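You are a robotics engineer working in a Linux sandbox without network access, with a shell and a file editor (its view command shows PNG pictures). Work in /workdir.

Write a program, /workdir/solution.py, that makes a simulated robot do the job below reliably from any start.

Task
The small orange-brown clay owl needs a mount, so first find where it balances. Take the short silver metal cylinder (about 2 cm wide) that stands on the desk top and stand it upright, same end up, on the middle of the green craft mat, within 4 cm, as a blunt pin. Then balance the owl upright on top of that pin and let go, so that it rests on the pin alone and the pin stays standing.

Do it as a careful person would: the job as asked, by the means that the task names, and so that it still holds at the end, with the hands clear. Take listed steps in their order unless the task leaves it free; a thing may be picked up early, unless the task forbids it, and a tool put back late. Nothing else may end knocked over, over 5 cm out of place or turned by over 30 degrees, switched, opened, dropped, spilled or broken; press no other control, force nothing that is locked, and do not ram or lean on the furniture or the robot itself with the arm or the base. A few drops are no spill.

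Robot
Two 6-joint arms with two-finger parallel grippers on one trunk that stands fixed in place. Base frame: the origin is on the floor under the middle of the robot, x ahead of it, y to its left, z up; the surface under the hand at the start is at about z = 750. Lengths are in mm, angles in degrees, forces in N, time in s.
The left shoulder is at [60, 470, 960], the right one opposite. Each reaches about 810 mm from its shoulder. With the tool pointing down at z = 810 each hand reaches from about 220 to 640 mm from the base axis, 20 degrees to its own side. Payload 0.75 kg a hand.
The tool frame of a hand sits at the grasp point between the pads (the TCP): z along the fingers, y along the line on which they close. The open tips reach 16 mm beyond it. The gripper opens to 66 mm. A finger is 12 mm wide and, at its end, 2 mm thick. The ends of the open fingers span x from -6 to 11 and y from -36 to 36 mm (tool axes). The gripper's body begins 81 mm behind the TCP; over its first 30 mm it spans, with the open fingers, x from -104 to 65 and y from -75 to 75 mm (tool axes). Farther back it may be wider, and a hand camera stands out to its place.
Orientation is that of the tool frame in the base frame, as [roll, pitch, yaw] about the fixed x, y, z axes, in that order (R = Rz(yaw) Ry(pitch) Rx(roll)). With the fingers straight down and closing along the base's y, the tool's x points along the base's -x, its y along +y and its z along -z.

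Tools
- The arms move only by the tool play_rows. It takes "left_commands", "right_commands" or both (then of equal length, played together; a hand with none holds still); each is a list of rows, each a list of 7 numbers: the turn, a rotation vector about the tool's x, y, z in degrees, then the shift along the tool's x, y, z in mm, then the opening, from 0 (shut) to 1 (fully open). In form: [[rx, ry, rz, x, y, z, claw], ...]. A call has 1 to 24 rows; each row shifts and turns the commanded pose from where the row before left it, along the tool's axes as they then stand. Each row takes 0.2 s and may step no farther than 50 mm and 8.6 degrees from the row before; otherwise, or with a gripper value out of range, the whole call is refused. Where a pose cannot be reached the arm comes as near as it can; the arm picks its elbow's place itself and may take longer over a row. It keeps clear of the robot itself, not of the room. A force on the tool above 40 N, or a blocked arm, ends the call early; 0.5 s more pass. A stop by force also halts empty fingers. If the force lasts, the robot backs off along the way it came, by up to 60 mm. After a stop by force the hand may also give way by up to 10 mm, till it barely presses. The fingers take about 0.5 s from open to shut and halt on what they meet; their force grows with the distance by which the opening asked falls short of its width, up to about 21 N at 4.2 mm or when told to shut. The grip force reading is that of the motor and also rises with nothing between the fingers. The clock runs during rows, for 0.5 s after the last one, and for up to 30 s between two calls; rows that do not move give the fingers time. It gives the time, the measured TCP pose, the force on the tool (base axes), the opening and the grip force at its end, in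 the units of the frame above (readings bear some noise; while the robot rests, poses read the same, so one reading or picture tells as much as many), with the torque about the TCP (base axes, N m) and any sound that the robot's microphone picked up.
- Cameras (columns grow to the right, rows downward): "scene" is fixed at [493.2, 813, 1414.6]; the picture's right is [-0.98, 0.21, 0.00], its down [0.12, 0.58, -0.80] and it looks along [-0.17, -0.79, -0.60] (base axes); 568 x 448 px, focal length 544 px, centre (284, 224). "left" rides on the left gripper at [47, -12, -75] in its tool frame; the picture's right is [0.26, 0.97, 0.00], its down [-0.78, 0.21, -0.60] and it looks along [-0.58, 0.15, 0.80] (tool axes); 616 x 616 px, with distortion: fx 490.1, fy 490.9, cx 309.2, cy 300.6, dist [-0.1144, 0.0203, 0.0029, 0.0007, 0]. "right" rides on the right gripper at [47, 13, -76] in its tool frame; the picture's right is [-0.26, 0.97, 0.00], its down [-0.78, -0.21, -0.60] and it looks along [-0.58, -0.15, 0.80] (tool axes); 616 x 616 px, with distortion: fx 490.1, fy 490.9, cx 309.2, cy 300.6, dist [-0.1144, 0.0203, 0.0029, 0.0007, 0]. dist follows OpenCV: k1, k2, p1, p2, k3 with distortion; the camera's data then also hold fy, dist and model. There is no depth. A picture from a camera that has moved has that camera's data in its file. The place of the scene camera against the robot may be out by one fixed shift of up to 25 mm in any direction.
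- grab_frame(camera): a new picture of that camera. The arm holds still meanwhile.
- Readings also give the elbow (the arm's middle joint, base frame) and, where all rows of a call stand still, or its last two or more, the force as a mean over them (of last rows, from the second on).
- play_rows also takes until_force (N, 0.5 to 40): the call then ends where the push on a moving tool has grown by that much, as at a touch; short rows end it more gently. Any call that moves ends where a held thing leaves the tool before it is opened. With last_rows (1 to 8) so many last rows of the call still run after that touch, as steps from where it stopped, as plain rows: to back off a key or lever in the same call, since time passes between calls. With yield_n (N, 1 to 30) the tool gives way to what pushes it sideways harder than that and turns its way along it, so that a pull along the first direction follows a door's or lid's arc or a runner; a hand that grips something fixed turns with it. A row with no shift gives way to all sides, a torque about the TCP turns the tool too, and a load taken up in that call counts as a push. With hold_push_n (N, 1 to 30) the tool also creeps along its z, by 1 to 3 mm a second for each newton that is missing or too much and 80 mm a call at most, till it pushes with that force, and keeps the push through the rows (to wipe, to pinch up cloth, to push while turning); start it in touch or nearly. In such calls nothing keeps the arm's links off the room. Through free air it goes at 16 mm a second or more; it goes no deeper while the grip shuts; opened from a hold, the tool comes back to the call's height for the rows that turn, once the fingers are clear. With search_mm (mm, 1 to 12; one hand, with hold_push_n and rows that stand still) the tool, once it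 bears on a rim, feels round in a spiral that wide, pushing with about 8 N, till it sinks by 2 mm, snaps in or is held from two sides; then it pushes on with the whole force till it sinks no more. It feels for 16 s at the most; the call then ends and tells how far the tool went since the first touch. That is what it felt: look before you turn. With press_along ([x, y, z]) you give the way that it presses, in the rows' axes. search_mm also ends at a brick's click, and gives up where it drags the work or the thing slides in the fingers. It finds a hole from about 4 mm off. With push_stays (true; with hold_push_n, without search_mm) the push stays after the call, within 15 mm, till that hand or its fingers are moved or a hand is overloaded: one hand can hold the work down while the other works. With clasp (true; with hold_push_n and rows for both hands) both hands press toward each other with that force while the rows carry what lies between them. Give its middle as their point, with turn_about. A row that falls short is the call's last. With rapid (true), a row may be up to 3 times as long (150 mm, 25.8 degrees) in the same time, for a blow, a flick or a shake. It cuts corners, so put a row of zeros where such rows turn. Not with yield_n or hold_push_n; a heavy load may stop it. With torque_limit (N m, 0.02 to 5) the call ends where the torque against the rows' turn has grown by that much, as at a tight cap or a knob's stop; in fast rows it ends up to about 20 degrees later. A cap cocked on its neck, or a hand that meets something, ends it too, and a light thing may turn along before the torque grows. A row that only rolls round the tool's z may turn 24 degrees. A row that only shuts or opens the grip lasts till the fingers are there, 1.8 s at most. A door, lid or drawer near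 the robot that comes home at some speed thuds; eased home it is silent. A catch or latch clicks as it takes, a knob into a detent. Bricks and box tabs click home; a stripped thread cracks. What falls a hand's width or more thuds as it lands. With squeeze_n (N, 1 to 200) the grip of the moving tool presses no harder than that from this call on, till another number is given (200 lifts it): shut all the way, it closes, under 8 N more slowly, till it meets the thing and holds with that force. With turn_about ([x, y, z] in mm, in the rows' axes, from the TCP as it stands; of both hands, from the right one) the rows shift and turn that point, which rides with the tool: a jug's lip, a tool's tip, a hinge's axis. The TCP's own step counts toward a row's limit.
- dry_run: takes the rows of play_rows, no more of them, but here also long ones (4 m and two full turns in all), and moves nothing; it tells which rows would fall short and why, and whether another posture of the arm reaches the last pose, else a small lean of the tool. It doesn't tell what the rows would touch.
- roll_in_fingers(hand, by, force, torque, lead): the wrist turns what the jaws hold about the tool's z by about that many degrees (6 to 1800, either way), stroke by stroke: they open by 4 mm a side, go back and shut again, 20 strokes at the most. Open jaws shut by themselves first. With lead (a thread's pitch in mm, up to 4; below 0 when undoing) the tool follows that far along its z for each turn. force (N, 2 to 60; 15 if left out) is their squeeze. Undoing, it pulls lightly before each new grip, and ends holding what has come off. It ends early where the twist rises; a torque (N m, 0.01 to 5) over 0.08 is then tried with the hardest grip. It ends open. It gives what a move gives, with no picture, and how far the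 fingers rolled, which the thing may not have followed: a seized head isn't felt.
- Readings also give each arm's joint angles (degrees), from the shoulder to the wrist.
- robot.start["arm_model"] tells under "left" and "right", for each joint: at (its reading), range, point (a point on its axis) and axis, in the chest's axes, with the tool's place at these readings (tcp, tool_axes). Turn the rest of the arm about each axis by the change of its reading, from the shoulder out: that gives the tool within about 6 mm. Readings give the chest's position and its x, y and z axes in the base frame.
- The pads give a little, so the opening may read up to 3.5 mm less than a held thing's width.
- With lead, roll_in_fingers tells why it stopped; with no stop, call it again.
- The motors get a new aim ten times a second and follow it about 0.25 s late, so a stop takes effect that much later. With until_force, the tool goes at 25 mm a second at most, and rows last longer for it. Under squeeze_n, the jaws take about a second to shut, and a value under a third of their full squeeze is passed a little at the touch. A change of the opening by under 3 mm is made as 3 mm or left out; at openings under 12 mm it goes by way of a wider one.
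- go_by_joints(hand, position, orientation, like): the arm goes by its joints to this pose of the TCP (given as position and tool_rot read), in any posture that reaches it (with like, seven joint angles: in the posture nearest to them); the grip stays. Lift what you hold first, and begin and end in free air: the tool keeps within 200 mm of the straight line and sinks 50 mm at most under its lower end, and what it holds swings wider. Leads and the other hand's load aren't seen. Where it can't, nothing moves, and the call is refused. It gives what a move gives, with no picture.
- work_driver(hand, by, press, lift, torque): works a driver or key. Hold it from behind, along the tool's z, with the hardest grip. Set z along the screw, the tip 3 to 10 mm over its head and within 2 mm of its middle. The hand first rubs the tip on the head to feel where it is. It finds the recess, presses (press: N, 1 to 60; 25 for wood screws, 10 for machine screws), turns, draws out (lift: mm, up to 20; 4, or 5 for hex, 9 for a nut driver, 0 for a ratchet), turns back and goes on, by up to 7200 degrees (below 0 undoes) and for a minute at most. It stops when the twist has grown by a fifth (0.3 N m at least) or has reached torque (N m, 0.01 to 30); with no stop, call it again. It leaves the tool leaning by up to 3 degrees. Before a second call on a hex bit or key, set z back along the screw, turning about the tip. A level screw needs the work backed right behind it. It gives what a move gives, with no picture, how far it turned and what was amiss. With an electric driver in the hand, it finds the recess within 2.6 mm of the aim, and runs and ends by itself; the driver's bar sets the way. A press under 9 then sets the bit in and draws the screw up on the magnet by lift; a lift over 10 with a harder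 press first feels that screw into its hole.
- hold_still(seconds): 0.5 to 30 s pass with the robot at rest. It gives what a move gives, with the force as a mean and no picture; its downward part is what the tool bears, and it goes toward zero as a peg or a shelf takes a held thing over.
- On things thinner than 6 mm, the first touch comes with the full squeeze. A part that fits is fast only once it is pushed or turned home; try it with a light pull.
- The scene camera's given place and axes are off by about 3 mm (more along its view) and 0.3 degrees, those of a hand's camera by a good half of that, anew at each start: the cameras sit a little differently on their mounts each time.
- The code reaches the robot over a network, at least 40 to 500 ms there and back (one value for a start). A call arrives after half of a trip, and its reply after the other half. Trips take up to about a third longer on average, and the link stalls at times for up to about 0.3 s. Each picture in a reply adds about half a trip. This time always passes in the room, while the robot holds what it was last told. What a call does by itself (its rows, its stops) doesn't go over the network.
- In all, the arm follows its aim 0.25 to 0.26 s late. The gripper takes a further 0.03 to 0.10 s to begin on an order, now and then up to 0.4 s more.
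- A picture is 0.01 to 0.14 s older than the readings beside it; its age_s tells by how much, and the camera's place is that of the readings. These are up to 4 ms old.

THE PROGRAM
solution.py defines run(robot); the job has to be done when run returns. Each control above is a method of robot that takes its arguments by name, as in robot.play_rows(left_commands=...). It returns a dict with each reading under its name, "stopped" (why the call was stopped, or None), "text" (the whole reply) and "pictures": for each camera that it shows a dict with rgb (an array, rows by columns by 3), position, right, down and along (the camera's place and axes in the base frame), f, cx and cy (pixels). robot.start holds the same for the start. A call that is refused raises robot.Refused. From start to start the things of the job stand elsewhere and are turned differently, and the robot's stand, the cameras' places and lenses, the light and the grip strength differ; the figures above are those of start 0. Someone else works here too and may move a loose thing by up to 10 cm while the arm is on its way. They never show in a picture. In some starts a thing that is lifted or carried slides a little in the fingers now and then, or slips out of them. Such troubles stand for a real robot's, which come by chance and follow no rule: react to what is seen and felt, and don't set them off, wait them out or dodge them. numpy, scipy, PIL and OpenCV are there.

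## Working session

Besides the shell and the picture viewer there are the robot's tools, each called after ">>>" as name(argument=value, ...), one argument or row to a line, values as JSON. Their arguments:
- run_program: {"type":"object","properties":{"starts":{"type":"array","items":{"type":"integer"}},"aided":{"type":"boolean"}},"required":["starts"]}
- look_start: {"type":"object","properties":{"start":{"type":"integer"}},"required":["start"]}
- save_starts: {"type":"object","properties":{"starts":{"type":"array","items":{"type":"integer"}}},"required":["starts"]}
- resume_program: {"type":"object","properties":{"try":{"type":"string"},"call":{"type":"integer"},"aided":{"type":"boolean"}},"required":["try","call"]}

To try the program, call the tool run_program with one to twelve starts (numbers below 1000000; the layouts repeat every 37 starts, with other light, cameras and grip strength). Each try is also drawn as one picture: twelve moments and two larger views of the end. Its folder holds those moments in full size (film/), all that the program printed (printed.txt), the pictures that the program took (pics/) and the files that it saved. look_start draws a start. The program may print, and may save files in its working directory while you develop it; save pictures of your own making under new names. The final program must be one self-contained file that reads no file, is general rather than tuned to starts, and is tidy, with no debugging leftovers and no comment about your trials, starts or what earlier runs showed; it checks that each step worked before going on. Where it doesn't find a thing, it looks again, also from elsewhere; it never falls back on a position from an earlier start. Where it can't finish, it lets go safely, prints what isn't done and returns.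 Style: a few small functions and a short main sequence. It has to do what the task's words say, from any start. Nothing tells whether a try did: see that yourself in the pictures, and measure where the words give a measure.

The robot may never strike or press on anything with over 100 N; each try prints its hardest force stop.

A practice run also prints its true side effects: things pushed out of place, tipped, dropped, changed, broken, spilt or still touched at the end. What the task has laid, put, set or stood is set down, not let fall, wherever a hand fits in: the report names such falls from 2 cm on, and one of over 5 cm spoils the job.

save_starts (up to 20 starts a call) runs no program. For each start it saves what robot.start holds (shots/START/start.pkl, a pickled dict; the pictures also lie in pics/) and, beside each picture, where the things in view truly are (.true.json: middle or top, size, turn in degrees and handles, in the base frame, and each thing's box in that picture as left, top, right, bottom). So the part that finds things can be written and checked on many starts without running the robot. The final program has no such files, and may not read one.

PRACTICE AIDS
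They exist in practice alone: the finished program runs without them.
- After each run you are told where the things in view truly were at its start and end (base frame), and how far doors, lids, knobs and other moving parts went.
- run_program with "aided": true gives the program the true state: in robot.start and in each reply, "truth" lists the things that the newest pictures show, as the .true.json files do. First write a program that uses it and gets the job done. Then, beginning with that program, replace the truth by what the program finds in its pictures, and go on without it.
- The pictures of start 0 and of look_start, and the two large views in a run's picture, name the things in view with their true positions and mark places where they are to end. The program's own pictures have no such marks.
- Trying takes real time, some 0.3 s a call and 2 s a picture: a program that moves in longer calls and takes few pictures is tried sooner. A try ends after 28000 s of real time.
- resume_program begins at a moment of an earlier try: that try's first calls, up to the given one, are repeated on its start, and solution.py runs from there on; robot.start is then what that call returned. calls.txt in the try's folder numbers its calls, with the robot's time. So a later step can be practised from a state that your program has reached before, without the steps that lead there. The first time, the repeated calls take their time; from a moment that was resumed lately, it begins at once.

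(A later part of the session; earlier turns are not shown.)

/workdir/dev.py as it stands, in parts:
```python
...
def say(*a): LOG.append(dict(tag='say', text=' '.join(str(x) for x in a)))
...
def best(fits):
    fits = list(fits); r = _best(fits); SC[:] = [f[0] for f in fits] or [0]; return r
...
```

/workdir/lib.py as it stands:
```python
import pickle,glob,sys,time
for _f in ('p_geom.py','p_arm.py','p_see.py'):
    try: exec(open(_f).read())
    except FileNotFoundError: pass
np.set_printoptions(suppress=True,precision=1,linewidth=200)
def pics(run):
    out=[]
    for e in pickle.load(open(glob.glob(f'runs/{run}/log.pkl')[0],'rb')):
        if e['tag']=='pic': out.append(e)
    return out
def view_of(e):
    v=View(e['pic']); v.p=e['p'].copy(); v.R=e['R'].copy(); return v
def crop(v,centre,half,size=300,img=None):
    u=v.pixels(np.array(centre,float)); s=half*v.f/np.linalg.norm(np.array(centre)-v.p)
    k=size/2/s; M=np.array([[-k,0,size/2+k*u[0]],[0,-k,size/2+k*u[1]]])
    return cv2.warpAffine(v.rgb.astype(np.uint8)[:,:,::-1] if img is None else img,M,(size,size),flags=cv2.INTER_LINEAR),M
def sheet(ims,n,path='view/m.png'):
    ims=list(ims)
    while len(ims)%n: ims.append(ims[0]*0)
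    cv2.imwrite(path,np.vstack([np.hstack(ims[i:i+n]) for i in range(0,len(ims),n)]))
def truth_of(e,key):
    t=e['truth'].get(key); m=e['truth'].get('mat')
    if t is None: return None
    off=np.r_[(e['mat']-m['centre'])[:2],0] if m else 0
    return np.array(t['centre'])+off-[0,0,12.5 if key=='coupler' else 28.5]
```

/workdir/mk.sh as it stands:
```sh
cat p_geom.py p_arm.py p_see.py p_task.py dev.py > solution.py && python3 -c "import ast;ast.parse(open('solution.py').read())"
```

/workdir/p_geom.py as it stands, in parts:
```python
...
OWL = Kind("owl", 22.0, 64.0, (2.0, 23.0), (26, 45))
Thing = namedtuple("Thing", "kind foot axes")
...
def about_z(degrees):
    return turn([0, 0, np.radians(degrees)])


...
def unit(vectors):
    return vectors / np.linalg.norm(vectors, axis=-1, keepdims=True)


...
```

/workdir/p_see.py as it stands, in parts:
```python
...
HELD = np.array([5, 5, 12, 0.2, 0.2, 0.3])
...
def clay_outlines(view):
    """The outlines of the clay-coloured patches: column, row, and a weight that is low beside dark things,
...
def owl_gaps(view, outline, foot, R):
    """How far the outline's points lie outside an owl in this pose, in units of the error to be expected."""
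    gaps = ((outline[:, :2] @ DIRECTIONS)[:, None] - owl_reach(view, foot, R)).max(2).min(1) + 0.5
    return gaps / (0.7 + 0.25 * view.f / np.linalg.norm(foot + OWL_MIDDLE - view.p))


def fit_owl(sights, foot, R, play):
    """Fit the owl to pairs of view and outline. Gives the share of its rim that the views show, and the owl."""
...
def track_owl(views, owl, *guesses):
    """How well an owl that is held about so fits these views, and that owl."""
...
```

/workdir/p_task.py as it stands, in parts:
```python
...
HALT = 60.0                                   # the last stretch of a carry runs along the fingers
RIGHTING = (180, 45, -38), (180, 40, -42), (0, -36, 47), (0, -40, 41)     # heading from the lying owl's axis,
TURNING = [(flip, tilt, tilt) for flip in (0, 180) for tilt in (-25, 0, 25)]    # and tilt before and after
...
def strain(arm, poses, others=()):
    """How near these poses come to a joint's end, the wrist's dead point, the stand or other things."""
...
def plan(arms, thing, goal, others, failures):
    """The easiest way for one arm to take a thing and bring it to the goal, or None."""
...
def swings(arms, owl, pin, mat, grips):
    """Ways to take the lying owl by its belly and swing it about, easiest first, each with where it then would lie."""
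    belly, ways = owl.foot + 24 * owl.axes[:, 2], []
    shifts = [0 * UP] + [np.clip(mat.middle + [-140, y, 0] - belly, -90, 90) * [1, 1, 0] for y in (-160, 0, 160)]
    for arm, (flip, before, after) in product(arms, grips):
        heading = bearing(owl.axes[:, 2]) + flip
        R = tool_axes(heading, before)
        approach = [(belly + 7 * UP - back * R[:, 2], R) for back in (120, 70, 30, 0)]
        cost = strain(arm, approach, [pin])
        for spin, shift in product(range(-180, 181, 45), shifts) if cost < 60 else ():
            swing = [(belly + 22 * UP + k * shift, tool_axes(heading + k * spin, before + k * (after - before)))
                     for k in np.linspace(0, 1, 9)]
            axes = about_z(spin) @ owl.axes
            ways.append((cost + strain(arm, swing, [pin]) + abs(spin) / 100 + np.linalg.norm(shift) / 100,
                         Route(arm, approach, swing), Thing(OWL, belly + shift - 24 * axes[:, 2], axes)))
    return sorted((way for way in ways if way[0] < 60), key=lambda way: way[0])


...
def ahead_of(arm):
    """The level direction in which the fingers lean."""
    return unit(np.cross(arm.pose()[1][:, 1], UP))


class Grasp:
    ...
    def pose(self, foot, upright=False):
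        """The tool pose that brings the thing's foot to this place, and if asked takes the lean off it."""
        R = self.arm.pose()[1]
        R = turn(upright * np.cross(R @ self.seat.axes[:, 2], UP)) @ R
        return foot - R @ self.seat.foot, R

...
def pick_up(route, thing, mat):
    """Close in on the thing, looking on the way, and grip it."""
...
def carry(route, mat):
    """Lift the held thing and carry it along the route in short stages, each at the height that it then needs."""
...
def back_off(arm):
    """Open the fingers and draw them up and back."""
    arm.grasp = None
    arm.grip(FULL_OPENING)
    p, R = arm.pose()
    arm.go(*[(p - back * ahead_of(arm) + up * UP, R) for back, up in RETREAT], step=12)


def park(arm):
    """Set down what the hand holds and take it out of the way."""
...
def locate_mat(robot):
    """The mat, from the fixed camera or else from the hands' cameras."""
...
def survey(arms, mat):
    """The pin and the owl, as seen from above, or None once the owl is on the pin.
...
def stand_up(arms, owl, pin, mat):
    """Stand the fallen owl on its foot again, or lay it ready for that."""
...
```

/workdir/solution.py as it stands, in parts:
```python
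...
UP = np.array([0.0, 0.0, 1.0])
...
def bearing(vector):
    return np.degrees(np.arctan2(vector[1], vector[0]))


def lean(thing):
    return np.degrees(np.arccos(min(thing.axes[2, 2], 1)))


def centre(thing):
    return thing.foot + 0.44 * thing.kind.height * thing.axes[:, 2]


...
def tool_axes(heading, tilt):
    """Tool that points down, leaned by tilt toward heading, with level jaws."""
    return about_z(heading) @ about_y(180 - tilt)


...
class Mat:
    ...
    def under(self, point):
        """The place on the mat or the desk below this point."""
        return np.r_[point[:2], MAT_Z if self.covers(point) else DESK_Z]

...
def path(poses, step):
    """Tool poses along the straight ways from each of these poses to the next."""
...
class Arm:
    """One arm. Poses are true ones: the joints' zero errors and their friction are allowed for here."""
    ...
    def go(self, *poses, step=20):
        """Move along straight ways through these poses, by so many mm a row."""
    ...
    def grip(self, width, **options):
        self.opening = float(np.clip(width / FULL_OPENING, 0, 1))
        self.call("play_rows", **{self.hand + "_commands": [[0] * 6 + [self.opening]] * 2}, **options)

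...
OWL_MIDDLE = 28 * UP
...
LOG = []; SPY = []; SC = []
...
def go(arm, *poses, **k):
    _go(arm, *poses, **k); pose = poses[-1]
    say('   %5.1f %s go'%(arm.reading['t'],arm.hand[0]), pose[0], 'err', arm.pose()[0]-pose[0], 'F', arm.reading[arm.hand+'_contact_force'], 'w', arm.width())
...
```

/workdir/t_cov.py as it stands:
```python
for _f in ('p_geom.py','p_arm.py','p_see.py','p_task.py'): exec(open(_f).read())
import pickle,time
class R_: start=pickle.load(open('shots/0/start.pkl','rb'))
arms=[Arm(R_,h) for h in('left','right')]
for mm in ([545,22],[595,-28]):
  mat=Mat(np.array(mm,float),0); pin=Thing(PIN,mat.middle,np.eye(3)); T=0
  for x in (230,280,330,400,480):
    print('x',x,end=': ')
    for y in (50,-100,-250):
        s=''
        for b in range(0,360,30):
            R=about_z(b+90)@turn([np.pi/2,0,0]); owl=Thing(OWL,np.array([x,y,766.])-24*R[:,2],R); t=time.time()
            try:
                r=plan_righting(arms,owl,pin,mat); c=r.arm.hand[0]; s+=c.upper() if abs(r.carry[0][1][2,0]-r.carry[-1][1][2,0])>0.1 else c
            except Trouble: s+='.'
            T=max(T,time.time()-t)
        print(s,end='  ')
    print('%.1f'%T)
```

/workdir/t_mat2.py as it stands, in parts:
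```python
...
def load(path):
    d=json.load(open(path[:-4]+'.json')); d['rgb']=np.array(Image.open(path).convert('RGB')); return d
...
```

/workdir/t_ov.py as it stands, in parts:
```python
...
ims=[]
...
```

>>> resume_program(
  try="026_start32",
  call=131,
  aided=true,
)

```text
start 32: the program ran to its end; ended at 278 s after 133 calls; force stops 0; side effects: none; picture: runs/027_start32/film.png
truly, at the start (base frame, mm): shaft coupler middle [311.0, 64.0, 762.0], turned 40.0 degrees; green craft mat middle [545.0, -28.0, 751.0], turned -90.0 degrees; clay owl middle [252.0, -135.0, 778.0], turned -158.0 degrees; computer mouse middle [365.0, -378.0, 765.0], turned -96.0 degrees; motor mount middle [399.0, 290.0, 758.0], turned -90.0 degrees; filament tube middle [556.0, -444.0, 1097.0]; feeder tube middle [705.0, -385.0, 1129.0]
truly, at the end (base frame, mm): shaft coupler middle [537.0, -26.0, 764.0], turned -26.0 degrees; green craft mat middle [545.0, -28.0, 751.0], turned -90.0 degrees; clay owl middle [538.0, -27.0, 805.0], turned 122.0 degrees; filament tube middle [556.0, -444.0, 1097.0]; computer mouse middle [365.0, -378.0, 765.0], turned -96.0 degrees; motor mount middle [399.0, 290.0, 758.0], turned -90.0 degrees; laptop lid middle [390.0, 570.0, 774.0], turned to -0.0 degrees (shut 0.0, open 115.0); laptop middle [390.0, 570.0, 758.0], turned -90.0 degrees; short black lead middle [289.0, -636.0, 752.0]; feeder tube middle [705.0, -385.0, 1129.0]; desk printer gantry middle [591.0, -604.0, 896.0], slid to -0.0 (shut 0.0, open 240.0)
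truly, parts that move: laptop lid turns from 0 (shut) to 115 (open) degrees: -0 at the start, -0 to -0 on the way, -0 at the end; desk printer gantry slides from 0 (shut) to 240 (open) mm: -0 at the start, -0 to -0 on the way, -0 at the end; desk printer bed slides from 0 (shut) to 110 (open) mm: 0 at the start, 0 to 0 on the way, 0 at the end; green organiser box left clip turns from 0 (shut) to 80 (open) degrees: 0 at the start, 0 to 0 on the way, 0 at the end; green organiser box right clip turns from 0 (shut) to 80 (open) degrees: 0 at the start, 0 to 0 on the way, 0 at the end; blue spring clamp jaw turns from 0 (shut) to 38 (open) degrees: -0 at the start, -0 to -0 on the way, -0 at the end; green organiser box lid turns from 0 (shut) to 110 (open) degrees: -0 at the start, -0 to -0 on the way, -0 at the end; desk printer print head slides from 0 (shut) to 140 (open) mm: 0 at the start, 0 to 0 on the way, 0 at the end
Done: the owl rests on the cylinder in the middle of the mat.
```

```bash
cd /workdir && cut -c1-200 runs/027_start32/say.txt | head -64
```

```text
look 0 l grid [-0.1  0.   0.  -0.7  0.7  2.5] [4.2 5.  3.4] {'coupler': ([537.0, -27.0, 764.0], 0), 'owl': ([337.0, -47.0, 766.0], 93)}
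look 1 r grid [-0.1  0.   0.   2.8 -0.   2.3] [ 5.3 -3.5 -2.2] {'coupler': ([537.0, -27.0, 764.0], 0), 'owl': ([337.0, -47.0, 766.0], 93)}
  find cylinder 1.04 ('err', array([ 1.4, -0.8, -0.5]))
  find cylinder 1.01 ('err', array([ 1.3,  1.6, -0.4]))
  find owl 0.73 ('err', array([ 0.8, -0.8, -0.7]))
  find owl 0.78 ('err', array([ 0.5,  0.1, -1. ]))
plan righting [340.6 -55.9 766.9] 129 right (129, -36) (129, 47) [0. 0. 0.]
look 2 r grid [-0.4 -0.  -0.   2.8  0.1  2. ] [ 7.1 -2.  -2.1] {'coupler': ([537.0, -27.0, 764.0], 0), 'owl': ([337.0, -47.0, 766.0], 93)}
  find owl 0.85 ('err', array([0.2, 0.1, 1.3]))
   152.9 r go [298.9  -5.5 831.3] err [1.  1.3 2.7] F [8.2, 30.6, -4.4] w 65.8
look 3 r grid [-0.5 -0.  -0.   2.7  0.1  1.9] [ 6.7 -1.7 -2. ] {'coupler': ([537.0, -27.0, 764.0], 0), 'owl': ([337.0, -47.0, 766.0], 93)}
  find owl 0.87 ('err', array([0.1, 0.2, 1.6]))
   157.8 r go [313.8 -23.7 799.1] err [-1.5 -2.8 -2.9] F [2.0, 8.7, 2.6] w 65.8
   158.9 r go [313.8 -23.7 799.1] err [-0.7 -1.5 -0.8] F [-6.3, -21.9, 3.7] w 65.8
look 4 r grid [-0.5  0.   0.   2.7  0.1  1.9] [ 6.4 -1.9 -2.1] {'coupler': ([537.0, -27.0, 764.0], 0), 'owl': ([337.0, -47.0, 766.0], 93)}
  find owl 0.89 ('err', array([ 0.3, -0.1,  1. ]))
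   163.5 r go [325.2 -37.6 774.3] err [-0.1  1.3  1. ] F [0.1, 3.5, 5.6] w 65.8
   175.4 r go [325.3 -37.4 787.3] err [-0.2  0.9 -0.3] F [-12.6, -9.5, 4.5] w 38.1
look 5 r grid [-0.7 -0.  -0.   2.7  0.1  1.7] [1.8 1.8 1. ] {'coupler': ([537.0, -27.0, 764.0], 0), 'owl': ([328.0, -41.0, 791.0], 18)}
  held owl w 38.1 slid [ 0.3 -5.4 -1. ] foot z 12.3 lean 19 sc 0.74 ('err', array([ 1.3, -0.7,  0.2]), 18)
   177.4 r go [322.3 -33.6 790.2] err [0.4 0.2 0. ] F [-11.5, -7.7, 5.0] w 38.1
   178.5 r go [322.3 -33.7 786.4] err [2.  1.  0.6] F [-8.1, -6.2, 6.0] w 38.1
   179.7 r go [322.3 -33.7 786.4] err [ 0.7 -0.2 -0.6] F [13.7, 10.8, -10.2] w 38.1
   181.0 r go [323.  -33.8 780.4] err [1.9 1.4 0.4] F [-12.1, -10.4, 6.7] w 38.1
   185.8 r go [363.3 -78.5 890.8] err [ 0.7 -1.2  0.7] F [-1.5, 1.1, -9.5] w 66.1
look 6 l grid [-0.1  0.   0.  -0.7  0.7  2.6] [4.3 5.2 3.5] {'coupler': ([537.0, -27.0, 764.0], 0), 'owl': ([337.0, -47.0, 778.0], 0)}
look 7 r grid [-0.7 -0.  -0.   2.7  0.1  1.7] [ 4.  -0.6 -2.4] {'coupler': ([537.0, -27.0, 764.0], 0), 'owl': ([337.0, -47.0, 778.0], 0)}
  find cylinder 0.99 ('err', array([ 1.1, -0.5, -0.5]))
  find cylinder 1.01 ('err', array([ 1.4,  1.6, -0.5]))
  find owl 0.86 ('err', array([1. , 1.6, 0.8]))
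  find owl 0.82 ('err', array([ 0.9, -0.8,  1. ]))
plan owl [322.9 -34.8 750.5] right tilt 22 heading 130 45 via [0. 0. 0.]
look 8 r grid [-0.7 -0.  -0.   2.8  0.1  1.7] [ 2.   0.5 -0.6] {'coupler': ([537.0, -27.0, 764.0], 0), 'owl': ([337.0, -47.0, 778.0], 0)}
  find owl 0.93 ('err', array([ 0.2,  1.5, -1. ]))
   202.5 r go [365.3 -83.8 816.5] err [-0.2 -0.2  0.9] F [3.4, 1.6, 5.5] w 66.1
look 9 r grid [-0.7 -0.  -0.   2.8  0.1  1.7] [ 1.9  0.8 -0.6] {'coupler': ([537.0, -27.0, 764.0], 0), 'owl': ([337.0, -47.0, 778.0], 0)}
  find owl 0.97 ('err', array([ 0.1,  1.5, -0.7]))
   205.2 r go [341.4 -55.4 783.8] err [0.6 0.3 2.3] F [-9.4, -11.8, 5.5] w 66.1
look 10 r grid [-0.7 -0.  -0.   2.8  0.1  1.7] [ 2.1  0.9 -0.7] {'coupler': ([537.0, -27.0, 764.0], 0), 'owl': ([337.0, -47.0, 778.0], 0)}
  find owl 0.96 ('err', array([1.2, 0.2, 0. ]))
   207.6 r go [324.5 -35.4 772.5] err [ 1.4 -0.3  0.3] F [-9.0, -10.9, 5.1] w 66.1
   210.4 r go [324.2 -36.3 791.9] err [ 0.4 -0.2 -1.5] F [12.9, 13.8, -10.4] w 38.1
look 11 r grid [-0.7 -0.  -0.   2.8  0.1  1.7] [ 2.1  0.7 -0.7] {'coupler': ([537.0, -27.0, 764.0], 0), 'owl': ([335.0, -49.0, 797.0], 0)}
  held owl w 38.1 slid [-1.4 -0.9  0.7] foot z 16.2 lean 1 sc 0.88 ('err', array([ 0.7, -0.5, -0.3]), 0)
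   212.0 r go [324.2 -36.3 791.2] err [ 0.1 -0.6 -0.6] F [10.2, 13.1, -9.4] w 38.1
look 12 r grid [-0.7 -0.  -0.   2.8  0.1  1.7] [ 2.   0.7 -0.8] {'coupler': ([537.0, -27.0, 764.0], 0), 'owl': ([334.0, -49.0, 797.0], 0)}
  held owl w 38.1 slid [-1.6 -0.6  0.5] foot z 16.2 lean 1 sc 0.88 ('err', array([ 1.3, -0.5, -0.3]), 0)
   214.6 r go [343.5 -39.  791.4] err [-0.7  0.6 -0. ] F [11.6, 14.0, -6.8] w 38.1
look 13 r grid [-0.7 -0.  -0.   2.9  0.1  1.6] [ 2.6  0.7 -0.8] {'coupler': ([537.0, -27.0, 764.0], 0), 'owl': ([354.0, -50.0, 797.0], 0)}
  held owl w 38.1 slid [-1.3  0.1 -0.2] foot z 16.2 lean 1 sc 0.94 ('err', array([ 0.6,  0.9, -0.3]), 0)
   217.1 r go [362.8 -41.7 792.1] err [-0.7 -0.6 -1.3] F [11.3, 13.0, -8.5] w 38.1
look 14 r grid [-0.6 -0.  -0.   2.9 -0.   1.8] [ 4.4 -0.5 -0.9] {'coupler': ([537.0, -27.0, 764.0], 0), 'owl': ([374.0, -53.0, 797.0], 1)}
  held owl w 38.1 slid [-1.8  0.9 -0. ] foot z 15.6 lean 1 sc 0.86 ('err', array([ 0.3,  0.3, -0.9]), 1)
   219.5 r go [382.2 -44.5 791.9] err [ 0.3 -0.3 -0.5] F [10.4, 11.0, -7.2] w 38.1
look 15 r grid [-0.3  0.   0.   2.9 -0.2  2. ] [ 6.7 -2.7 -0.2] {'coupler': ([537.0, -27.0, 764.0], 0), 'owl': ([395.0, -55.0, 798.0], 0)}
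  held owl w 38.1 slid [-0.9  0.6  0.1] foot z 17.0 lean 1 sc 0.91 ('err', array([ 0.5,  0. , -0.5]), 0)
   222.0 r go [401.5 -47.2 791.8] err [-1.2  0.6  0.1] F [-8.1, -6.6, 4.5] w 38.1
look 16 r grid [-0.4  0.   0.   2.9 -0.1  1.9] [ 6.7 -2.3 -0.5] {'coupler': ([537.0, -27.0, 764.0], 0), 'owl': ([413.0, -57.0, 798.0], 0)}
  held owl w 38.1 slid [-0.5  0.9 -0.3] foot z 16.5 lean 1 sc 0.91 ('err', array([ 1.5,  1.3, -1. ]), 0)
   224.4 r go [420.9 -49.9 792.2] err [ 0.6 -0.4 -1.4] F [-12.3, -11.7, 2.8] w 38.1
look 17 r grid [-0.6  0.   0.   2.9 -0.1  1.7] [ 6.2 -1.8 -0.7] {'coupler': ([537.0, -27.0, 764.0], 0), 'owl': ([435.0, -60.0, 797.0], 0)}
  held owl w 38.1 slid [-0.4  1.6 -0.3] foot z 15.4 lean 0 sc 0.93 ('err', array([ 1.2,  0.5, -1.1]), 0)
   226.9 r go [440.2 -52.6 792.2] err [-1.4 -1.2 -1.5] F [-12.4, -11.2, 3.9] w 38.1
look 18 r grid [-0.7  0.   0.   2.9  0.   1.6] [ 5.7 -1.4 -0.5] {'coupler': ([537.0, -27.0, 764.0], 0), 'owl': ([453.0, -63.0, 797.0], 0)}
```

View /workdir/runs/027_start32/film.png

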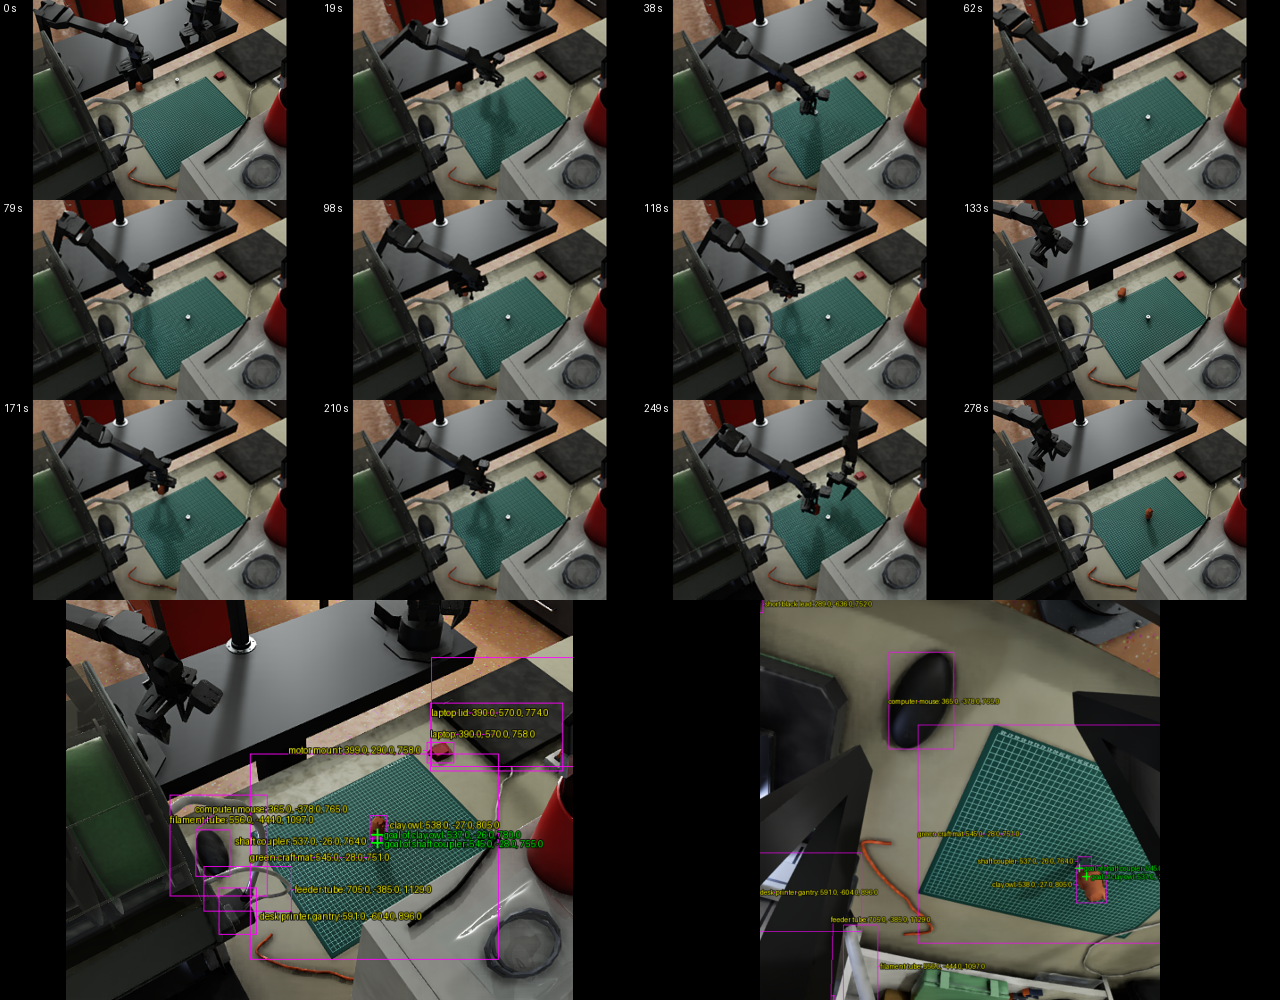

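```bash
cd /workdir && python3 - <<'E'
def sub(f,a,b,n=1):
    s=open(f).read(); assert s.count(a)==n,(f,a,s.count(a)); open(f,'w').write(s.replace(a,b))
t='p_task.py'
sub(t,"belly, ways = owl.foot + 24 * owl.axes[:, 2], []","middle, ways = centre(owl), []")
sub(t,"- belly, -90, 90)","- middle, -90, 90)")
sub(t,"[(belly + 7 * UP","[(middle + 7 * UP")
sub(t,"[(belly + 22 * UP","[(middle + 26 * UP")
sub(t,"belly + shift - 24 * axes[:, 2]","middle + shift - axes @ OWL_MIDDLE")
sub(t,"RIGHTING = (180, 45, -38), (180, 40, -42), (0, -36, 47), (0, -40, 41) ","RIGHTING = (180, 45, -42), (0, -37, 50), (0, -42, 45)                           ")
sub(t,"by its belly and swing it about","by its middle and swing it about")
E
cat > x_lie.py <<'E'

def _run(robot):
    arms = [Arm(robot, hand) for hand in ("left", "right")]; rng = np.random.RandomState(int(robot.start['left_position'][0] * 10))
    n = 0
    for _ in range(26):
        try:
            for arm in arms: park(arm)
            mat = locate_mat(robot); pin, owl = survey(arms, mat)
            o = robot.truth['owl']; print('owl', o['centre'], o['tilt'], 'seen lean %.0f' % lean(owl))
            if lean(owl) > 45:
                stand_up(arms, owl, pin, mat); print('  ', [e['text'] for e in LOG if e['tag'] == 'say' and e['text'].startswith(('plan right', '  held'))][-2:]); continue
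            n += 1
            if n > 6: return
            goal = mat.under(mat.middle + [rng.uniform(-190, -120), rng.uniform(-160, 20), 0])
            route = plan(arms, owl, goal, [pin], 0); arm = route.arm
            pick_up(route, owl, mat); carry(route, mat)
            p, R = arm.pose(); h0 = bearing(ahead_of(arm)); t0 = np.degrees(np.arcsin(-R[2, 0]))
            for h in h0 + rng.uniform(-150, 150, 30):
                way = [(p + 3 * UP, tool_axes(h, t0)), (p - 8 * UP, tool_axes(h, t0 - 45))]
                if strain(arm, path([(p, R)] + way, 30) + [(p + 100 * UP, way[1][1])], [pin]) < 30: break
            arm.go(*way); arm.grasp = None; arm.grip(66); robot.hold_still(seconds=1); back_off(arm)
        except Trouble as t:
            print('Trouble', t)
E
python3 t_cov.py; sh mk.sh; cat x_lie.py >> solution.py
```

```text
x 230: LL...rll...R  RR...rrl...R  RR...rrr...R  0.2
x 280: lLLLlllllRRR  RrLLrrrrrRRR  RRRRrrrrrRRR  0.2
x 330: lLLLlllllRRl  rrrrRrrrrRRR  RRRRRrrrRRRR  0.4
x 400: llLLlLLLlRRl  rrrrrRRRrRRR  RrrRRRRrRRRR  0.4
x 480: llLLllLLrlll  rrrrrRRrrRRr  rrrrRRRrRRRr  0.4
x 230: LL...rll...R  RR...rrl...R  RR...rrr...R  0.1
x 280: lLLLlllllRRR  RrLLrrrrrRRR  RRRRrrrrrRRR  0.2
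x 330: lLLLlllllRRl  rrrrRrrrrRRR  RRRRRrrrRRRR  0.3
x 400: llLLlLLLllll  rrrrrRRRrRRR  RrrRRRRrRRRR  0.4
x 480: llLLllLLllll  rrrrrRRrrRRr  rrrrRRRrRRRr  0.4
```

>>> run_program(
  starts=[8,4],
  aided=true,
)

```text
start 8: the program ran to its end; ended at 867 s after 576 calls; force stops 0; side effects: none; picture: runs/028_start8/film.png
truly, at the start (base frame, mm): shaft coupler middle [376.0, 156.0, 762.0], turned 13.0 degrees; green craft mat middle [595.0, 22.0, 751.0], turned -90.0 degrees; clay owl middle [340.0, -165.0, 778.0], turned 131.0 degrees; motor mount middle [449.0, 340.0, 758.0], turned -90.0 degrees; computer mouse middle [415.0, -328.0, 765.0], turned -96.0 degrees; laptop lid middle [440.0, 620.0, 774.0], turned to -0.0 degrees (shut 0.0, open 115.0); laptop middle [440.0, 620.0, 758.0], turned -90.0 degrees; filament tube middle [606.0, -394.0, 1097.0]; usb hub middle [650.0, 580.0, 765.0], turned -90.0 degrees; usb cable middle [794.0, 374.0, 753.0]
truly, at the end (base frame, mm): shaft coupler middle [376.0, 156.0, 762.0], turned 13.0 degrees; green craft mat middle [595.0, 22.0, 751.0], turned -90.0 degrees; clay owl middle [427.0, -156.0, 780.0], turned -126.0 degrees; computer mouse middle [415.0, -328.0, 765.0], turned -96.0 degrees; filament tube middle [606.0, -394.0, 1097.0]; motor mount middle [449.0, 340.0, 758.0], turned -90.0 degrees; belt tension knob middle [355.0, -587.0, 800.0], turned to 0.0 degrees (shut 0.0, open 360.0); short black lead middle [339.0, -586.0, 752.0]; desk printer print head middle [587.0, -554.0, 924.0], slid to 0.0 (shut 0.0, open 140.0)
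truly, parts that move: laptop lid turns from 0 (shut) to 115 (open) degrees: -0 at the start, -0 to -0 on the way, -0 at the end; belt tension knob turns from 0 (shut) to 360 (open) degrees: 0 at the start, 0 to 0 on the way, 0 at the end; desk printer print head slides from 0 (shut) to 140 (open) mm: 0 at the start, 0 to 0 on the way, 0 at the end; desk printer gantry slides from 0 (shut) to 240 (open) mm: -0 at the start, -0 to -0 on the way, -0 at the end; desk printer bed slides from 0 (shut) to 110 (open) mm: 0 at the start, 0 to 0 on the way, 0 at the end
owl [340.0, -165.0, 778.0] 0 seen lean 0
owl [403.0, -143.0, 768.0] 96 seen lean 89
Trouble the owl has slid in the fingers
owl [410.0, -127.0, 768.0] 102 seen lean 100
   ['plan righting [ 429.7 -148.1  769.8] 147 right (147, -42) (147, 45) [0. 0. 0.]', "  held owl w 38.4 slid [ 2.1 -1.4  0.2] foot z 8.8 lean 20 sc 0.92 ('err', array([ 0.7, -0.1, -0.5]), 16)"]
owl [416.0, -128.0, 780.0] 0 seen lean 0
owl [478.0, -102.0, 768.0] 93 seen lean 135
Trouble the owl is not where it was
owl [478.0, -102.0, 768.0] 93 seen lean 95
   ['plan righting [ 502.1 -115.2  767.8] 165 right (-15, 45) (-60, -42) [0. 0. 0.]', "  held owl w 38.1 slid [-0.2 -1.6  0.3] foot z 11.2 lean 6 sc 0.81 ('err', array([1.2, 0.4, 0.6]), 6)"]
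owl [479.0, -101.0, 780.0] 0 seen lean 0
Trouble the right hand does not reach there
owl [436.0, -21.0, 780.0] 0 seen lean 0
owl [364.0, 70.0, 766.0] 93 seen lean 92
   ['plan righting [388.   68.1 768.1] -175 left (-175, -37) (-130, 50) [0. 0. 0.]', "  held owl w 38.2 slid [-0.1 -1.9 -0.6] foot z 9.5 lean 6 sc 0.85 ('err', array([ 1. ,  2. , -3.2]), 7)"]
owl [359.0, 69.0, 778.0] 0 seen lean 0
owl [360.0, -183.0, 766.0] 93 seen lean 90
   ['plan righting [ 365.1 -161.8  764.5] -110 right (-110, -42) (-20, 45) [0. 0. 0.]', "  held owl w 38.4 slid [-0.7 -4.3 -1.2] foot z 8.3 lean 5 sc 0.89 ('err', array([ 0.5,  1.1, -0.3]), 7)"]
owl [361.0, -183.0, 778.0] 0 seen lean 0
owl [423.0, -162.0, 768.0] 93 seen lean 91
   ['plan righting [ 390.  -167.   766.3] -2 right (-2, 0) (-47, 0) [0. 0. 0.]', "  held owl w 35.5 slid [-1.7 -1.9  0.7] foot z 38.4 lean 94 sc 0.98 ('err', array([0.5, 0.4, 0.3]), 93)"]
owl [429.0, -156.0, 768.0] 93 seen lean 91
   ['plan righting [ 404.8 -142.6  767.7] -47 right (-47, -42) (-47, 45) [0. 0. 0.]', "  held owl w 38.4 slid [-1.4 -2.3 -1.6] foot z 11.0 lean 6 sc 0.93 ('err', array([ 0.1,  0.1, -0.6]), 7)"]
owl [427.0, -156.0, 780.0] 0 seen lean 0

start 4: the program ran to its end; ended at 554 s after 426 calls; force stops 0; side effects: none; picture: runs/028_start4/film.png
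truly, at the start (base frame, mm): shaft coupler middle [303.0, 169.0, 762.0], turned 1.0 degrees; green craft mat middle [545.0, 22.0, 751.0], turned -90.0 degrees; clay owl middle [332.0, -144.0, 778.0], turned 110.0 degrees; motor mount middle [399.0, 340.0, 758.0], turned -90.0 degrees; computer mouse middle [365.0, -328.0, 765.0], turned -96.0 degrees; filament tube middle [556.0, -394.0, 1097.0]
truly, at the end (base frame, mm): shaft coupler middle [303.0, 169.0, 762.0], turned 1.0 degrees; green craft mat middle [545.0, 22.0, 751.0], turned -90.0 degrees; clay owl middle [444.0, -112.0, 780.0], turned -99.0 degrees; filament tube middle [556.0, -394.0, 1097.0]; computer mouse middle [365.0, -328.0, 765.0], turned -96.0 degrees; motor mount middle [399.0, 340.0, 758.0], turned -90.0 degrees; belt tension knob middle [305.0, -587.0, 800.0], turned to 0.0 degrees (shut 0.0, open 360.0); desk printer print head middle [537.0, -554.0, 924.0], slid to 0.0 (shut 0.0, open 140.0); short black lead middle [289.0, -586.0, 752.0]; laptop lid middle [390.0, 620.0, 774.0], turned to -0.0 degrees (shut 0.0, open 115.0); print head cable middle [596.0, -597.0, 1103.0]; desk printer gantry middle [591.0, -554.0, 896.0], slid to -0.0 (shut 0.0, open 240.0); black build plate middle [530.0, -599.0, 854.0], turned -90.0 degrees; desk printer bed middle [538.0, -597.0, 846.0], slid to 0.0 (shut 0.0, open 110.0)
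truly, parts that move: laptop lid turns from 0 (shut) to 115 (open) degrees: -0 at the start, -0 to -0 on the way, -0 at the end; belt tension knob turns from 0 (shut) to 360 (open) degrees: 0 at the start, 0 to 0 on the way, 0 at the end; desk printer print head slides from 0 (shut) to 140 (open) mm: 0 at the start, 0 to 0 on the way, 0 at the end; desk printer gantry slides from 0 (shut) to 240 (open) mm: -0 at the start, -0 to -0 on the way, -0 at the end; desk printer bed slides from 0 (shut) to 110 (open) mm: 0 at the start, 0 to 0 on the way, 0 at the end
owl [332.0, -144.0, 778.0] 0 seen lean 0
owl [404.0, -24.0, 768.0] 93 seen lean 96
   ['plan righting [372.2 -36.6 769.3] 2 left (2, 25) (-43, 25) [0. 0. 0.]', "  held owl w 37.2 slid [-0.7 -1.2 -0.3] foot z 34.2 lean 94 sc 0.98 ('err', array([0.6, 0.9, 1.1]), 94)"]
owl [410.0, -21.0, 768.0] 93 seen lean 90
   ['plan righting [387.3 -10.7 766.8] -49 right (-49, -37) (-49, 50) [ -5.7 -90.    0. ]', "  held owl w 38.4 slid [ 2.1  1.6 -1.5] foot z 13.9 lean 11 sc 0.95 ('err', array([ 1.3, -1.1, -0.2]), 10)"]
owl [405.0, -109.0, 780.0] 0 seen lean 0
Trouble the owl has slid in the fingers
owl [407.0, -107.0, 780.0] 0 seen lean 0
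owl [406.0, -109.0, 768.0] 93 seen lean 92
   ['plan righting [ 380.9 -100.6  766.2] -41 right (-41, -37) (-41, 50) [0. 0. 0.]', "  held owl w 38.4 slid [-0.5 -1.3 -0.8] foot z 12.1 lean 8 sc 0.93 ('err', array([0.8, 0. , 0.3]), 7)"]
owl [408.0, -110.0, 780.0] 0 seen lean 0
owl [407.0, -96.0, 768.0] 93 seen lean 93
   ['plan righting [377.5 -96.6 768.2] -24 right (-24, 0) (-24, 0) [ -3.3 -42.2   0. ]', "  held owl w 37.6 slid [-0.2 -0.1  0.2] foot z 36.0 lean 94 sc 0.92 ('err', array([0.8, 0.5, 1. ]), 93)"]
owl [404.0, -140.0, 768.0] 93 seen lean 92
   ['plan righting [ 373.8 -140.7  768.3] -24 right (-24, -37) (-24, 50) [0. 0. 0.]', "  held owl w 38.4 slid [ 0.1 -2.4 -1.6] foot z 12.4 lean 8 sc 0.85 ('err', array([ 1. ,  0.1, -0.3]), 7)"]
owl [405.0, -145.0, 780.0] 0 seen lean 0
Trouble the owl is not where it was
owl [405.0, -145.0, 780.0] 0 seen lean 0
Trouble the owl has slid in the fingers
owl [444.0, -112.0, 780.0] 0 seen lean 0
```

```bash
cd /workdir && grep -n -B12 -A9 -m1 'TROUBLE the owl has slid' runs/028_start8/say.txt | cut -c1-190; grep -B3 'does not reach' runs/028_start8/say.txt | cut -c1-190; python3 - <<'E'
import re,glob
for f in glob.glob('runs/028*/say.txt'):
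    F=[(max(abs(float(x)) for x in m.group(1).split(',')),l) for l in open(f) for m in [re.search(r'F \[(.*?)\]',l)] if m]
    for x in sorted(F)[-3:]: print(x[1][:120].rstrip())
E
```

```text
49-plan righting [ 405.8 -175.2  761.9] 102 right (102, 0) (147, 0) [0. 0. 0.]
50-look 15 r grid [ 0.7  0.   0.  -2.8  1.4  1.5] [3.3 3.4 2.3] {'coupler': ([376.0, 156.0, 762.0], 0), 'owl': ([403.0, -143.0, 768.0], 96)}
51-  find owl 0.71 ('err', array([ 0.4,  0. , -0.8]))
52-    89.0 r go [ 398.5 -150.3  844.2] err [0.2 0.7 0.4] F [4.6, 3.4, 7.0] w 65.8
53-look 16 r grid [ 0.6  0.   0.  -2.8  1.4  1.4] [2.8 3.5 2.4] {'coupler': ([376.0, 156.0, 762.0], 0), 'owl': ([403.0, -143.0, 768.0], 96)}
54-  find owl 0.57 ('err', array([ 2.4,  0.6, -2.4]))
55-    94.5 r go [ 400.4 -149.8  802.6] err [-0.5  0.2 -0.4] F [3.1, 3.5, 5.3] w 65.8
56-look 17 r grid [ 0.5  0.   0.  -2.8  1.5  1.3] [2.4 4.  2. ] {'coupler': ([376.0, 156.0, 762.0], 0), 'owl': ([403.0, -143.0, 768.0], 96)}
57-  find owl 0.72 ('err', array([ 1. , -0.2, -3.8]))
58-    99.6 r go [ 399.  -150.6  771.1] err [ 0.  -1.2 -0.3] F [-0.8, -2.2, 5.6] w 65.8
59-   109.2 r go [ 399.8 -147.7  788.4] err [1.6 1.7 4.5] F [11.1, 9.8, -6.7] w 32.0
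60-look 18 r grid [ 0.4 -0.  -0.  -2.8  1.5  1.2] [2.4 4.  1.7] {'coupler': ([376.0, 156.0, 762.0], 0), 'owl': ([406.0, -138.0, 791.0], 97)}
61:TROUBLE the owl has slid in the fingers
62-  held owl w 32.0 slid [ 0.9  1.7 14.8] foot z 42.5 lean 97 sc 0.81 ('err', array([0.8, 0.1, 0. ]), 97)
63-   112.5 r go [ 400.5 -147.7  792.7] err [-0.2 -0.7 -0.7] F [14.9, 14.2, -6.5] w 32.0
64-   114.4 r go [ 400.5 -147.7  771.6] err [ 0.  -0.7 -0.2] F [3.1, 4.0, 5.3] w 32.0
65-   116.1 r go [ 400.6 -148.4  765.6] err [-0.  -0.1  5.4] F [-4.9, -5.4, 12.2] w 32.0
66-   121.4 r go [ 451.1 -180.7  879.7] err [-0.3 -1.1  0.7] F [-2.9, -1.8, -9.2] w 66.0
67-look 19 l grid [ 0.   0.   0.  -2.   1.4 -0.5] [ 6.3  3.9 -2.2] {'coupler': ([376.0, 156.0, 762.0], 0), 'owl': ([410.0, -127.0, 768.0], 102)}
68-look 20 r grid [ 0.3 -0.  -0.  -2.8  1.5  1.1] [2.1 5.6 1.4] {'coupler': ([376.0, 156.0, 762.0], 0), 'owl': ([410.0, -127.0, 768.0], 102)}
69-  find cylinder 1.03 ('err', array([0.6, 1.1, 1.5]))
70-  find cylinder 0.92 ('err', array([ 0.4, -1.4,  1.6]))
   399.6 r go [430.2 -26.3 790.4] err [ 0.  -1.2 -1.6] F [-10.4, -11.2, 3.5] w 38.4
look 60 r grid [ 0.8  0.   0.  -2.9  1.4  1.7] [3.2 2.5 1.8] {'coupler': ([376.0, 156.0, 762.0], 0), 'owl': ([438.0, -19.0, 796.0], 1)}
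  held owl w 38.4 slid [ 3.2 -2.   0.3] foot z 15.5 lean 2 sc 0.96 ('err', array([ 0.3,  0.1, -0. ]), 1)
TROUBLE the right hand does not reach there
   384.1 r go [468.7 -94.8 789.9] err [-0.2 -0.2 -1.3] F [23.3, 14.3, -7.6] w 38.4
   255.6 r go [358.6  12.1 889.8] err [0.8 0.2 1.9] F [-23.1, -26.3, -10.6] w 66.0
   177.9 r go [ 461.1 -166.3  893.5] err [ 0.7 -1.1 -1.4] F [-26.8, -10.3, -0.8] w 65.5
   162.6 r go [360.7 -72.5 894.2] err [-1.1 -0.8  1.6] F [-8.9, -24.5, 0.6] w 66.0
   443.7 r go [ 437.9 -169.6  831.3] err [1.2 0.8 2.2] F [26.9, 14.3, -5.4] w 65.6
   540.1 r go [ 439.5 -123.8  774.8] err [ 0.3  0.3 12.9] F [-9.0, -3.1, 28.9] w 37.6
```

```bash
cd /workdir && grep -B9 -A4 '^   540.1' runs/028_start4/say.txt | cut -c1-190
```

```text
  held owl w 38.8 slid [-1.3  1.7  2.2] foot z 17.8 lean 0 sc 0.83 ('err', array([0.2, 0.7, 1.3]), 0)
   531.2 r go [ 419.2 -119.9  790.1] err [-0.1 -1.5 -0.5] F [-11.0, -16.5, 2.2] w 37.6
look 83 r grid [-0.1 -0.1 -0.1  1.9 -1.5  3.6] [-0.8 -4.3  1.4] {'coupler': ([303.0, 169.0, 762.0], 0), 'owl': ([424.0, -109.0, 781.0], 5)}
TROUBLE the owl has slid in the fingers
  held owl w 37.6 slid [-18.8   6.8   7.7] foot z 21.7 lean 29 sc 0.45 ('err', array([-4.7,  3.5, 17.7]), 5)
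   534.4 r go [ 436.6 -126.6  789.3] err [-0.5  0.2  0. ] F [-13.2, -14.8, 4.4] w 37.6
   535.6 r go [ 436.6 -126.5  780.5] err [2.6 1.6 8.5] F [-15.6, -16.0, 14.4] w 37.6
   536.8 r go [ 436.6 -126.5  780.5] err [2.8 2.6 7.5] F [1.8, 5.5, 18.7] w 37.6
   538.1 r go [ 436.6 -126.5  780.5] err [2.9 2.7 7.5] F [-3.8, -2.7, 16.7] w 37.6
   540.1 r go [ 439.5 -123.8  774.8] err [ 0.3  0.3 12.9] F [-9.0, -3.1, 28.9] w 37.6
   545.2 r go [ 381.8 -105.   882.2] err [-1.3 -0.7  0.4] F [12.0, 16.7, -3.4] w 65.6
look 84 l grid [ 0.1  0.   0.  -0.5  2.2 -4.2] [ 8.2 -1.8 -1.2] {'coupler': ([303.0, 169.0, 762.0], 0), 'owl': ([444.0, -112.0, 780.0], 0)}
look 85 r grid [-0.1 -0.1 -0.1  1.9 -1.4  3.5] [-4.2 -1.9  0.7] {'coupler': ([303.0, 169.0, 762.0], 0), 'owl': ([444.0, -112.0, 780.0], 0)}
  find cylinder 1.10 ('err', array([0.9, 0.8, 1.5]))
```

```bash
cd /workdir && cat t_ov.py | head -40; python3 - <<'E'
from lib import *
P=pics('028_start4'); ims=[]
for i in (82,83):
    v=view_of(P[i]); im=v.rgb.astype(np.uint8)[:,:,::-1].copy()
    for o in clay_outlines(v):
        for x,y,w in o: im[int(y),int(x)]=(0,255,0) if w>0.5 else (255,0,255)
    ims.append(im)
sheet(ims,2)
E
```

```text
from lib import *
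ims=[]
for a in sys.argv[1:]:
    run,i=a.split(':'); e=pics(run)[int(i)]; v=view_of(e); t=e['truth']['owl']; o=Thing(OWL,truth_of(e,'owl'),about_z(t['yaw']))
    fits=[track_owl([v],o._replace(axes=o.axes@about_z(k))) for k in (0,90,180,270)]
    print(a,[round(f[0],2) for f in fits]); s,f=best(fits); print(f.foot-o.foot, np.degrees(rotvec(f.axes@o.axes.T)))
    im=(255*(v.rgb[:,:,::-1]/255)**0.5).astype(np.uint8).copy()
    for c in clay_outlines(v):
        for x,y,w in c: im[int(y),int(x)]=(255,255,0) if w>0.5 else (255,0,255)
    for part in OWL_PARTS: cv2.polylines(im,[cv2.convexHull(np.int32(v.pixels(f.foot+part@f.axes.T)))],True,(0,255,0),1)
    ims.append(im)
sheet(ims,len(ims))
```

View /workdir/view/m.png

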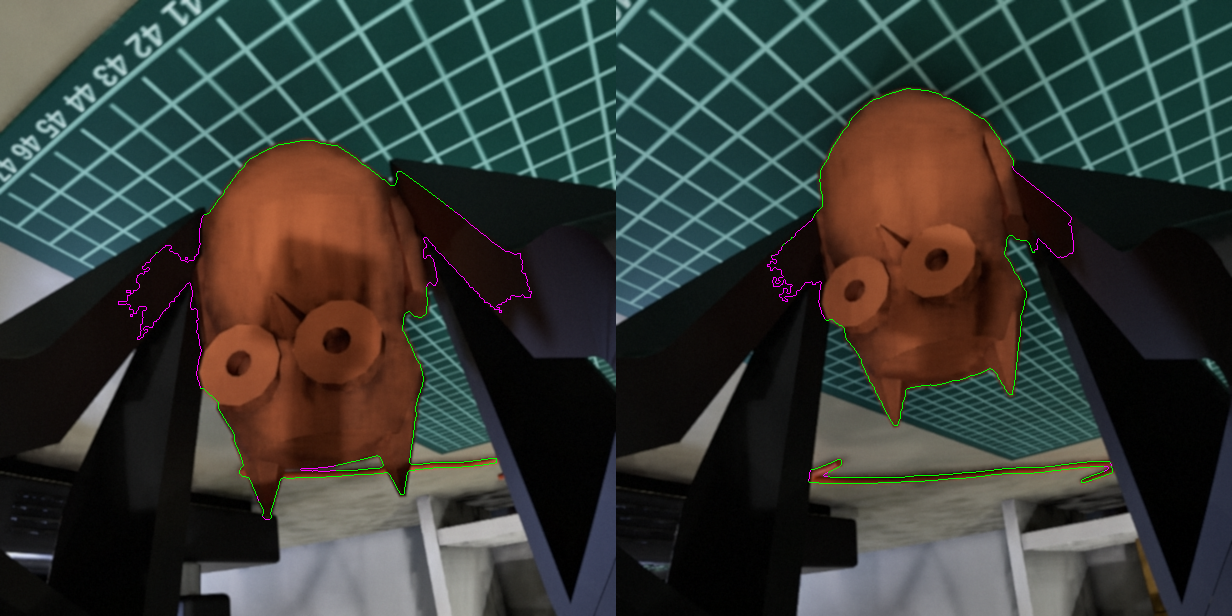

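```bash
cd /workdir && cat > mk_held.py <<'E'
from lib import *
cases=[]
for d in sorted(glob.glob('runs/02[3-8]_start*')):
    P=pics(d[5:]); prev=None
    for i,e in enumerate(P):
        t=e['truth'].get('owl')
        if t is None or not 25<e['width']<45: 
            if t is not None and t['tilt']<3 and np.linalg.norm(truth_of(e,'owl')-e['tool'][0])<80:
                p,R=e['tool']; ah=unit(np.cross(R[:,1],UP)); prev=(R.T@(2*ah-23*UP),R.T@about_z(t['yaw']),e['h'])
            continue
        if t['tilt']>30 or prev is None or prev[2]!=e['h']: continue
        p,R=e['tool']; tr=truth_of(e,'owl'); g=Thing(OWL,p+R@prev[0],R@prev[1])
        if g.foot[2]>775: continue
        slip=g.foot[2]-tr[2]>9
        if slip or i%7==0: cases.append((d[5:],i,e,g,tr,t,slip))
        prev=((tr-p)@R,R.T@about_z(t['yaw']),e['h'])
pickle.dump(cases,open('held_cases.pkl','wb')); print(len(cases),sum(c[-1] for c in cases))
E
python3 mk_held.py; cat > t_held2.py <<'E'
from lib import *
from multiprocessing import Pool
C=pickle.load(open('held_cases.pkl','rb'))
def tr2(views,gate,*guesses):
    outl=[np.vstack(clay_outlines(v)+[np.zeros((0,3))]) for v in views]
    return best(fit_owl([(v,o[owl_gaps(v,o,g.foot,g.axes)<gate]) for v,o in zip(views,outl)],g.foot,g.axes,HELD) for g in guesses)
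def job(c):
    run,i,e,g,tr,t,slip=c; v=view_of(e); out=[]
    down=lambda h:g._replace(foot=g.foot-h*UP); H=g.foot[2]-751
    for s,o in (track_owl([v],g,down(12)), track_owl([v],g,down(H/2),down(H)), tr2([v],15,g,down(H/2),down(H)), tr2([v],8,g,down(H/2),down(H))):
        out.append((s,np.linalg.norm(centre(o)-tr-28.2*UP),lean(o)))
    return run,i,slip,t['tilt'],out
with Pool(2) as p: res=p.map(job,C)
for run,i,slip,tilt,out in res:
    if slip or max(o[1] for o in out)>4 or min(o[0] for o in out)<0.6: print(run,i,'SLIP' if slip else '',tilt,' | '.join('%.2f e%.1f l%.0f'%o for o in out))
print(np.mean([r[-1] for r in res],0)*[100,1,1])
E
python3 t_held2.py
```

```text
58 14
023_start13 40 SLIP 1 0.74 e0.9 l3 | 0.75 e0.9 l3 | 0.81 e1.5 l1 | 0.64 e2.0 l1
023_start15 27 SLIP 1 0.83 e0.9 l1 | 0.83 e0.9 l1 | 0.84 e0.9 l1 | 0.84 e0.9 l1
024_start19 28 SLIP 0 0.83 e0.6 l2 | 0.83 e0.7 l2 | 0.92 e0.9 l1 | 0.93 e0.6 l2
024_start20 35  1 0.71 e4.4 l4 | 0.71 e4.4 l4 | 0.86 e0.8 l1 | 0.90 e0.8 l1
024_start23 18 SLIP 3 0.83 e2.3 l3 | 0.83 e2.3 l3 | 0.98 e2.5 l3 | 0.99 e2.3 l3
024_start23 25 SLIP 7 0.81 e0.9 l7 | 0.81 e0.9 l7 | 0.96 e0.9 l7 | 0.62 e2.1 l5
024_start23 34 SLIP 1 0.89 e0.9 l1 | 0.89 e0.9 l1 | 0.97 e1.0 l1 | 0.97 e0.9 l1
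024_start24 17 SLIP 1 0.77 e0.7 l0 | 0.77 e0.7 l0 | 0.86 e0.7 l1 | 0.84 e0.7 l1
024_start24 26 SLIP 1 0.74 e1.6 l1 | 0.74 e1.6 l1 | 0.86 e1.6 l1 | 0.84 e1.6 l1
024_start24 36 SLIP 0 0.70 e1.5 l0 | 0.70 e1.5 l0 | 0.83 e1.6 l1 | 0.81 e1.5 l1
025_start22 18 SLIP 1 0.93 e1.4 l3 | 0.94 e1.4 l3 | 0.98 e1.4 l3 | 0.97 e1.4 l3
025_start22 35  1 0.57 e6.3 l1 | 0.56 e6.7 l0 | 0.94 e1.3 l2 | 0.77 e2.1 l3
026_start32 20 SLIP 0 0.73 e0.9 l1 | 0.74 e0.9 l1 | 0.87 e0.8 l1 | 0.85 e0.9 l1
028_start4 28 SLIP 0 0.89 e1.5 l0 | 0.89 e1.5 l0 | 0.90 e1.5 l0 | 0.89 e1.6 l0
028_start4 46 SLIP 7 0.87 e0.7 l4 | 0.88 e0.9 l3 | 0.87 e0.8 l3 | 0.74 e0.7 l4
028_start4 83 SLIP 5 0.52 e17.9 l26 | 0.50 e17.7 l26 | 0.72 e0.9 l5 | 0.67 e0.6 l3
[[88.4  1.6  2. ]
 [88.4  1.6  2. ]
 [91.6  1.2  1.6]
 [89.6  1.2  1.5]]
```

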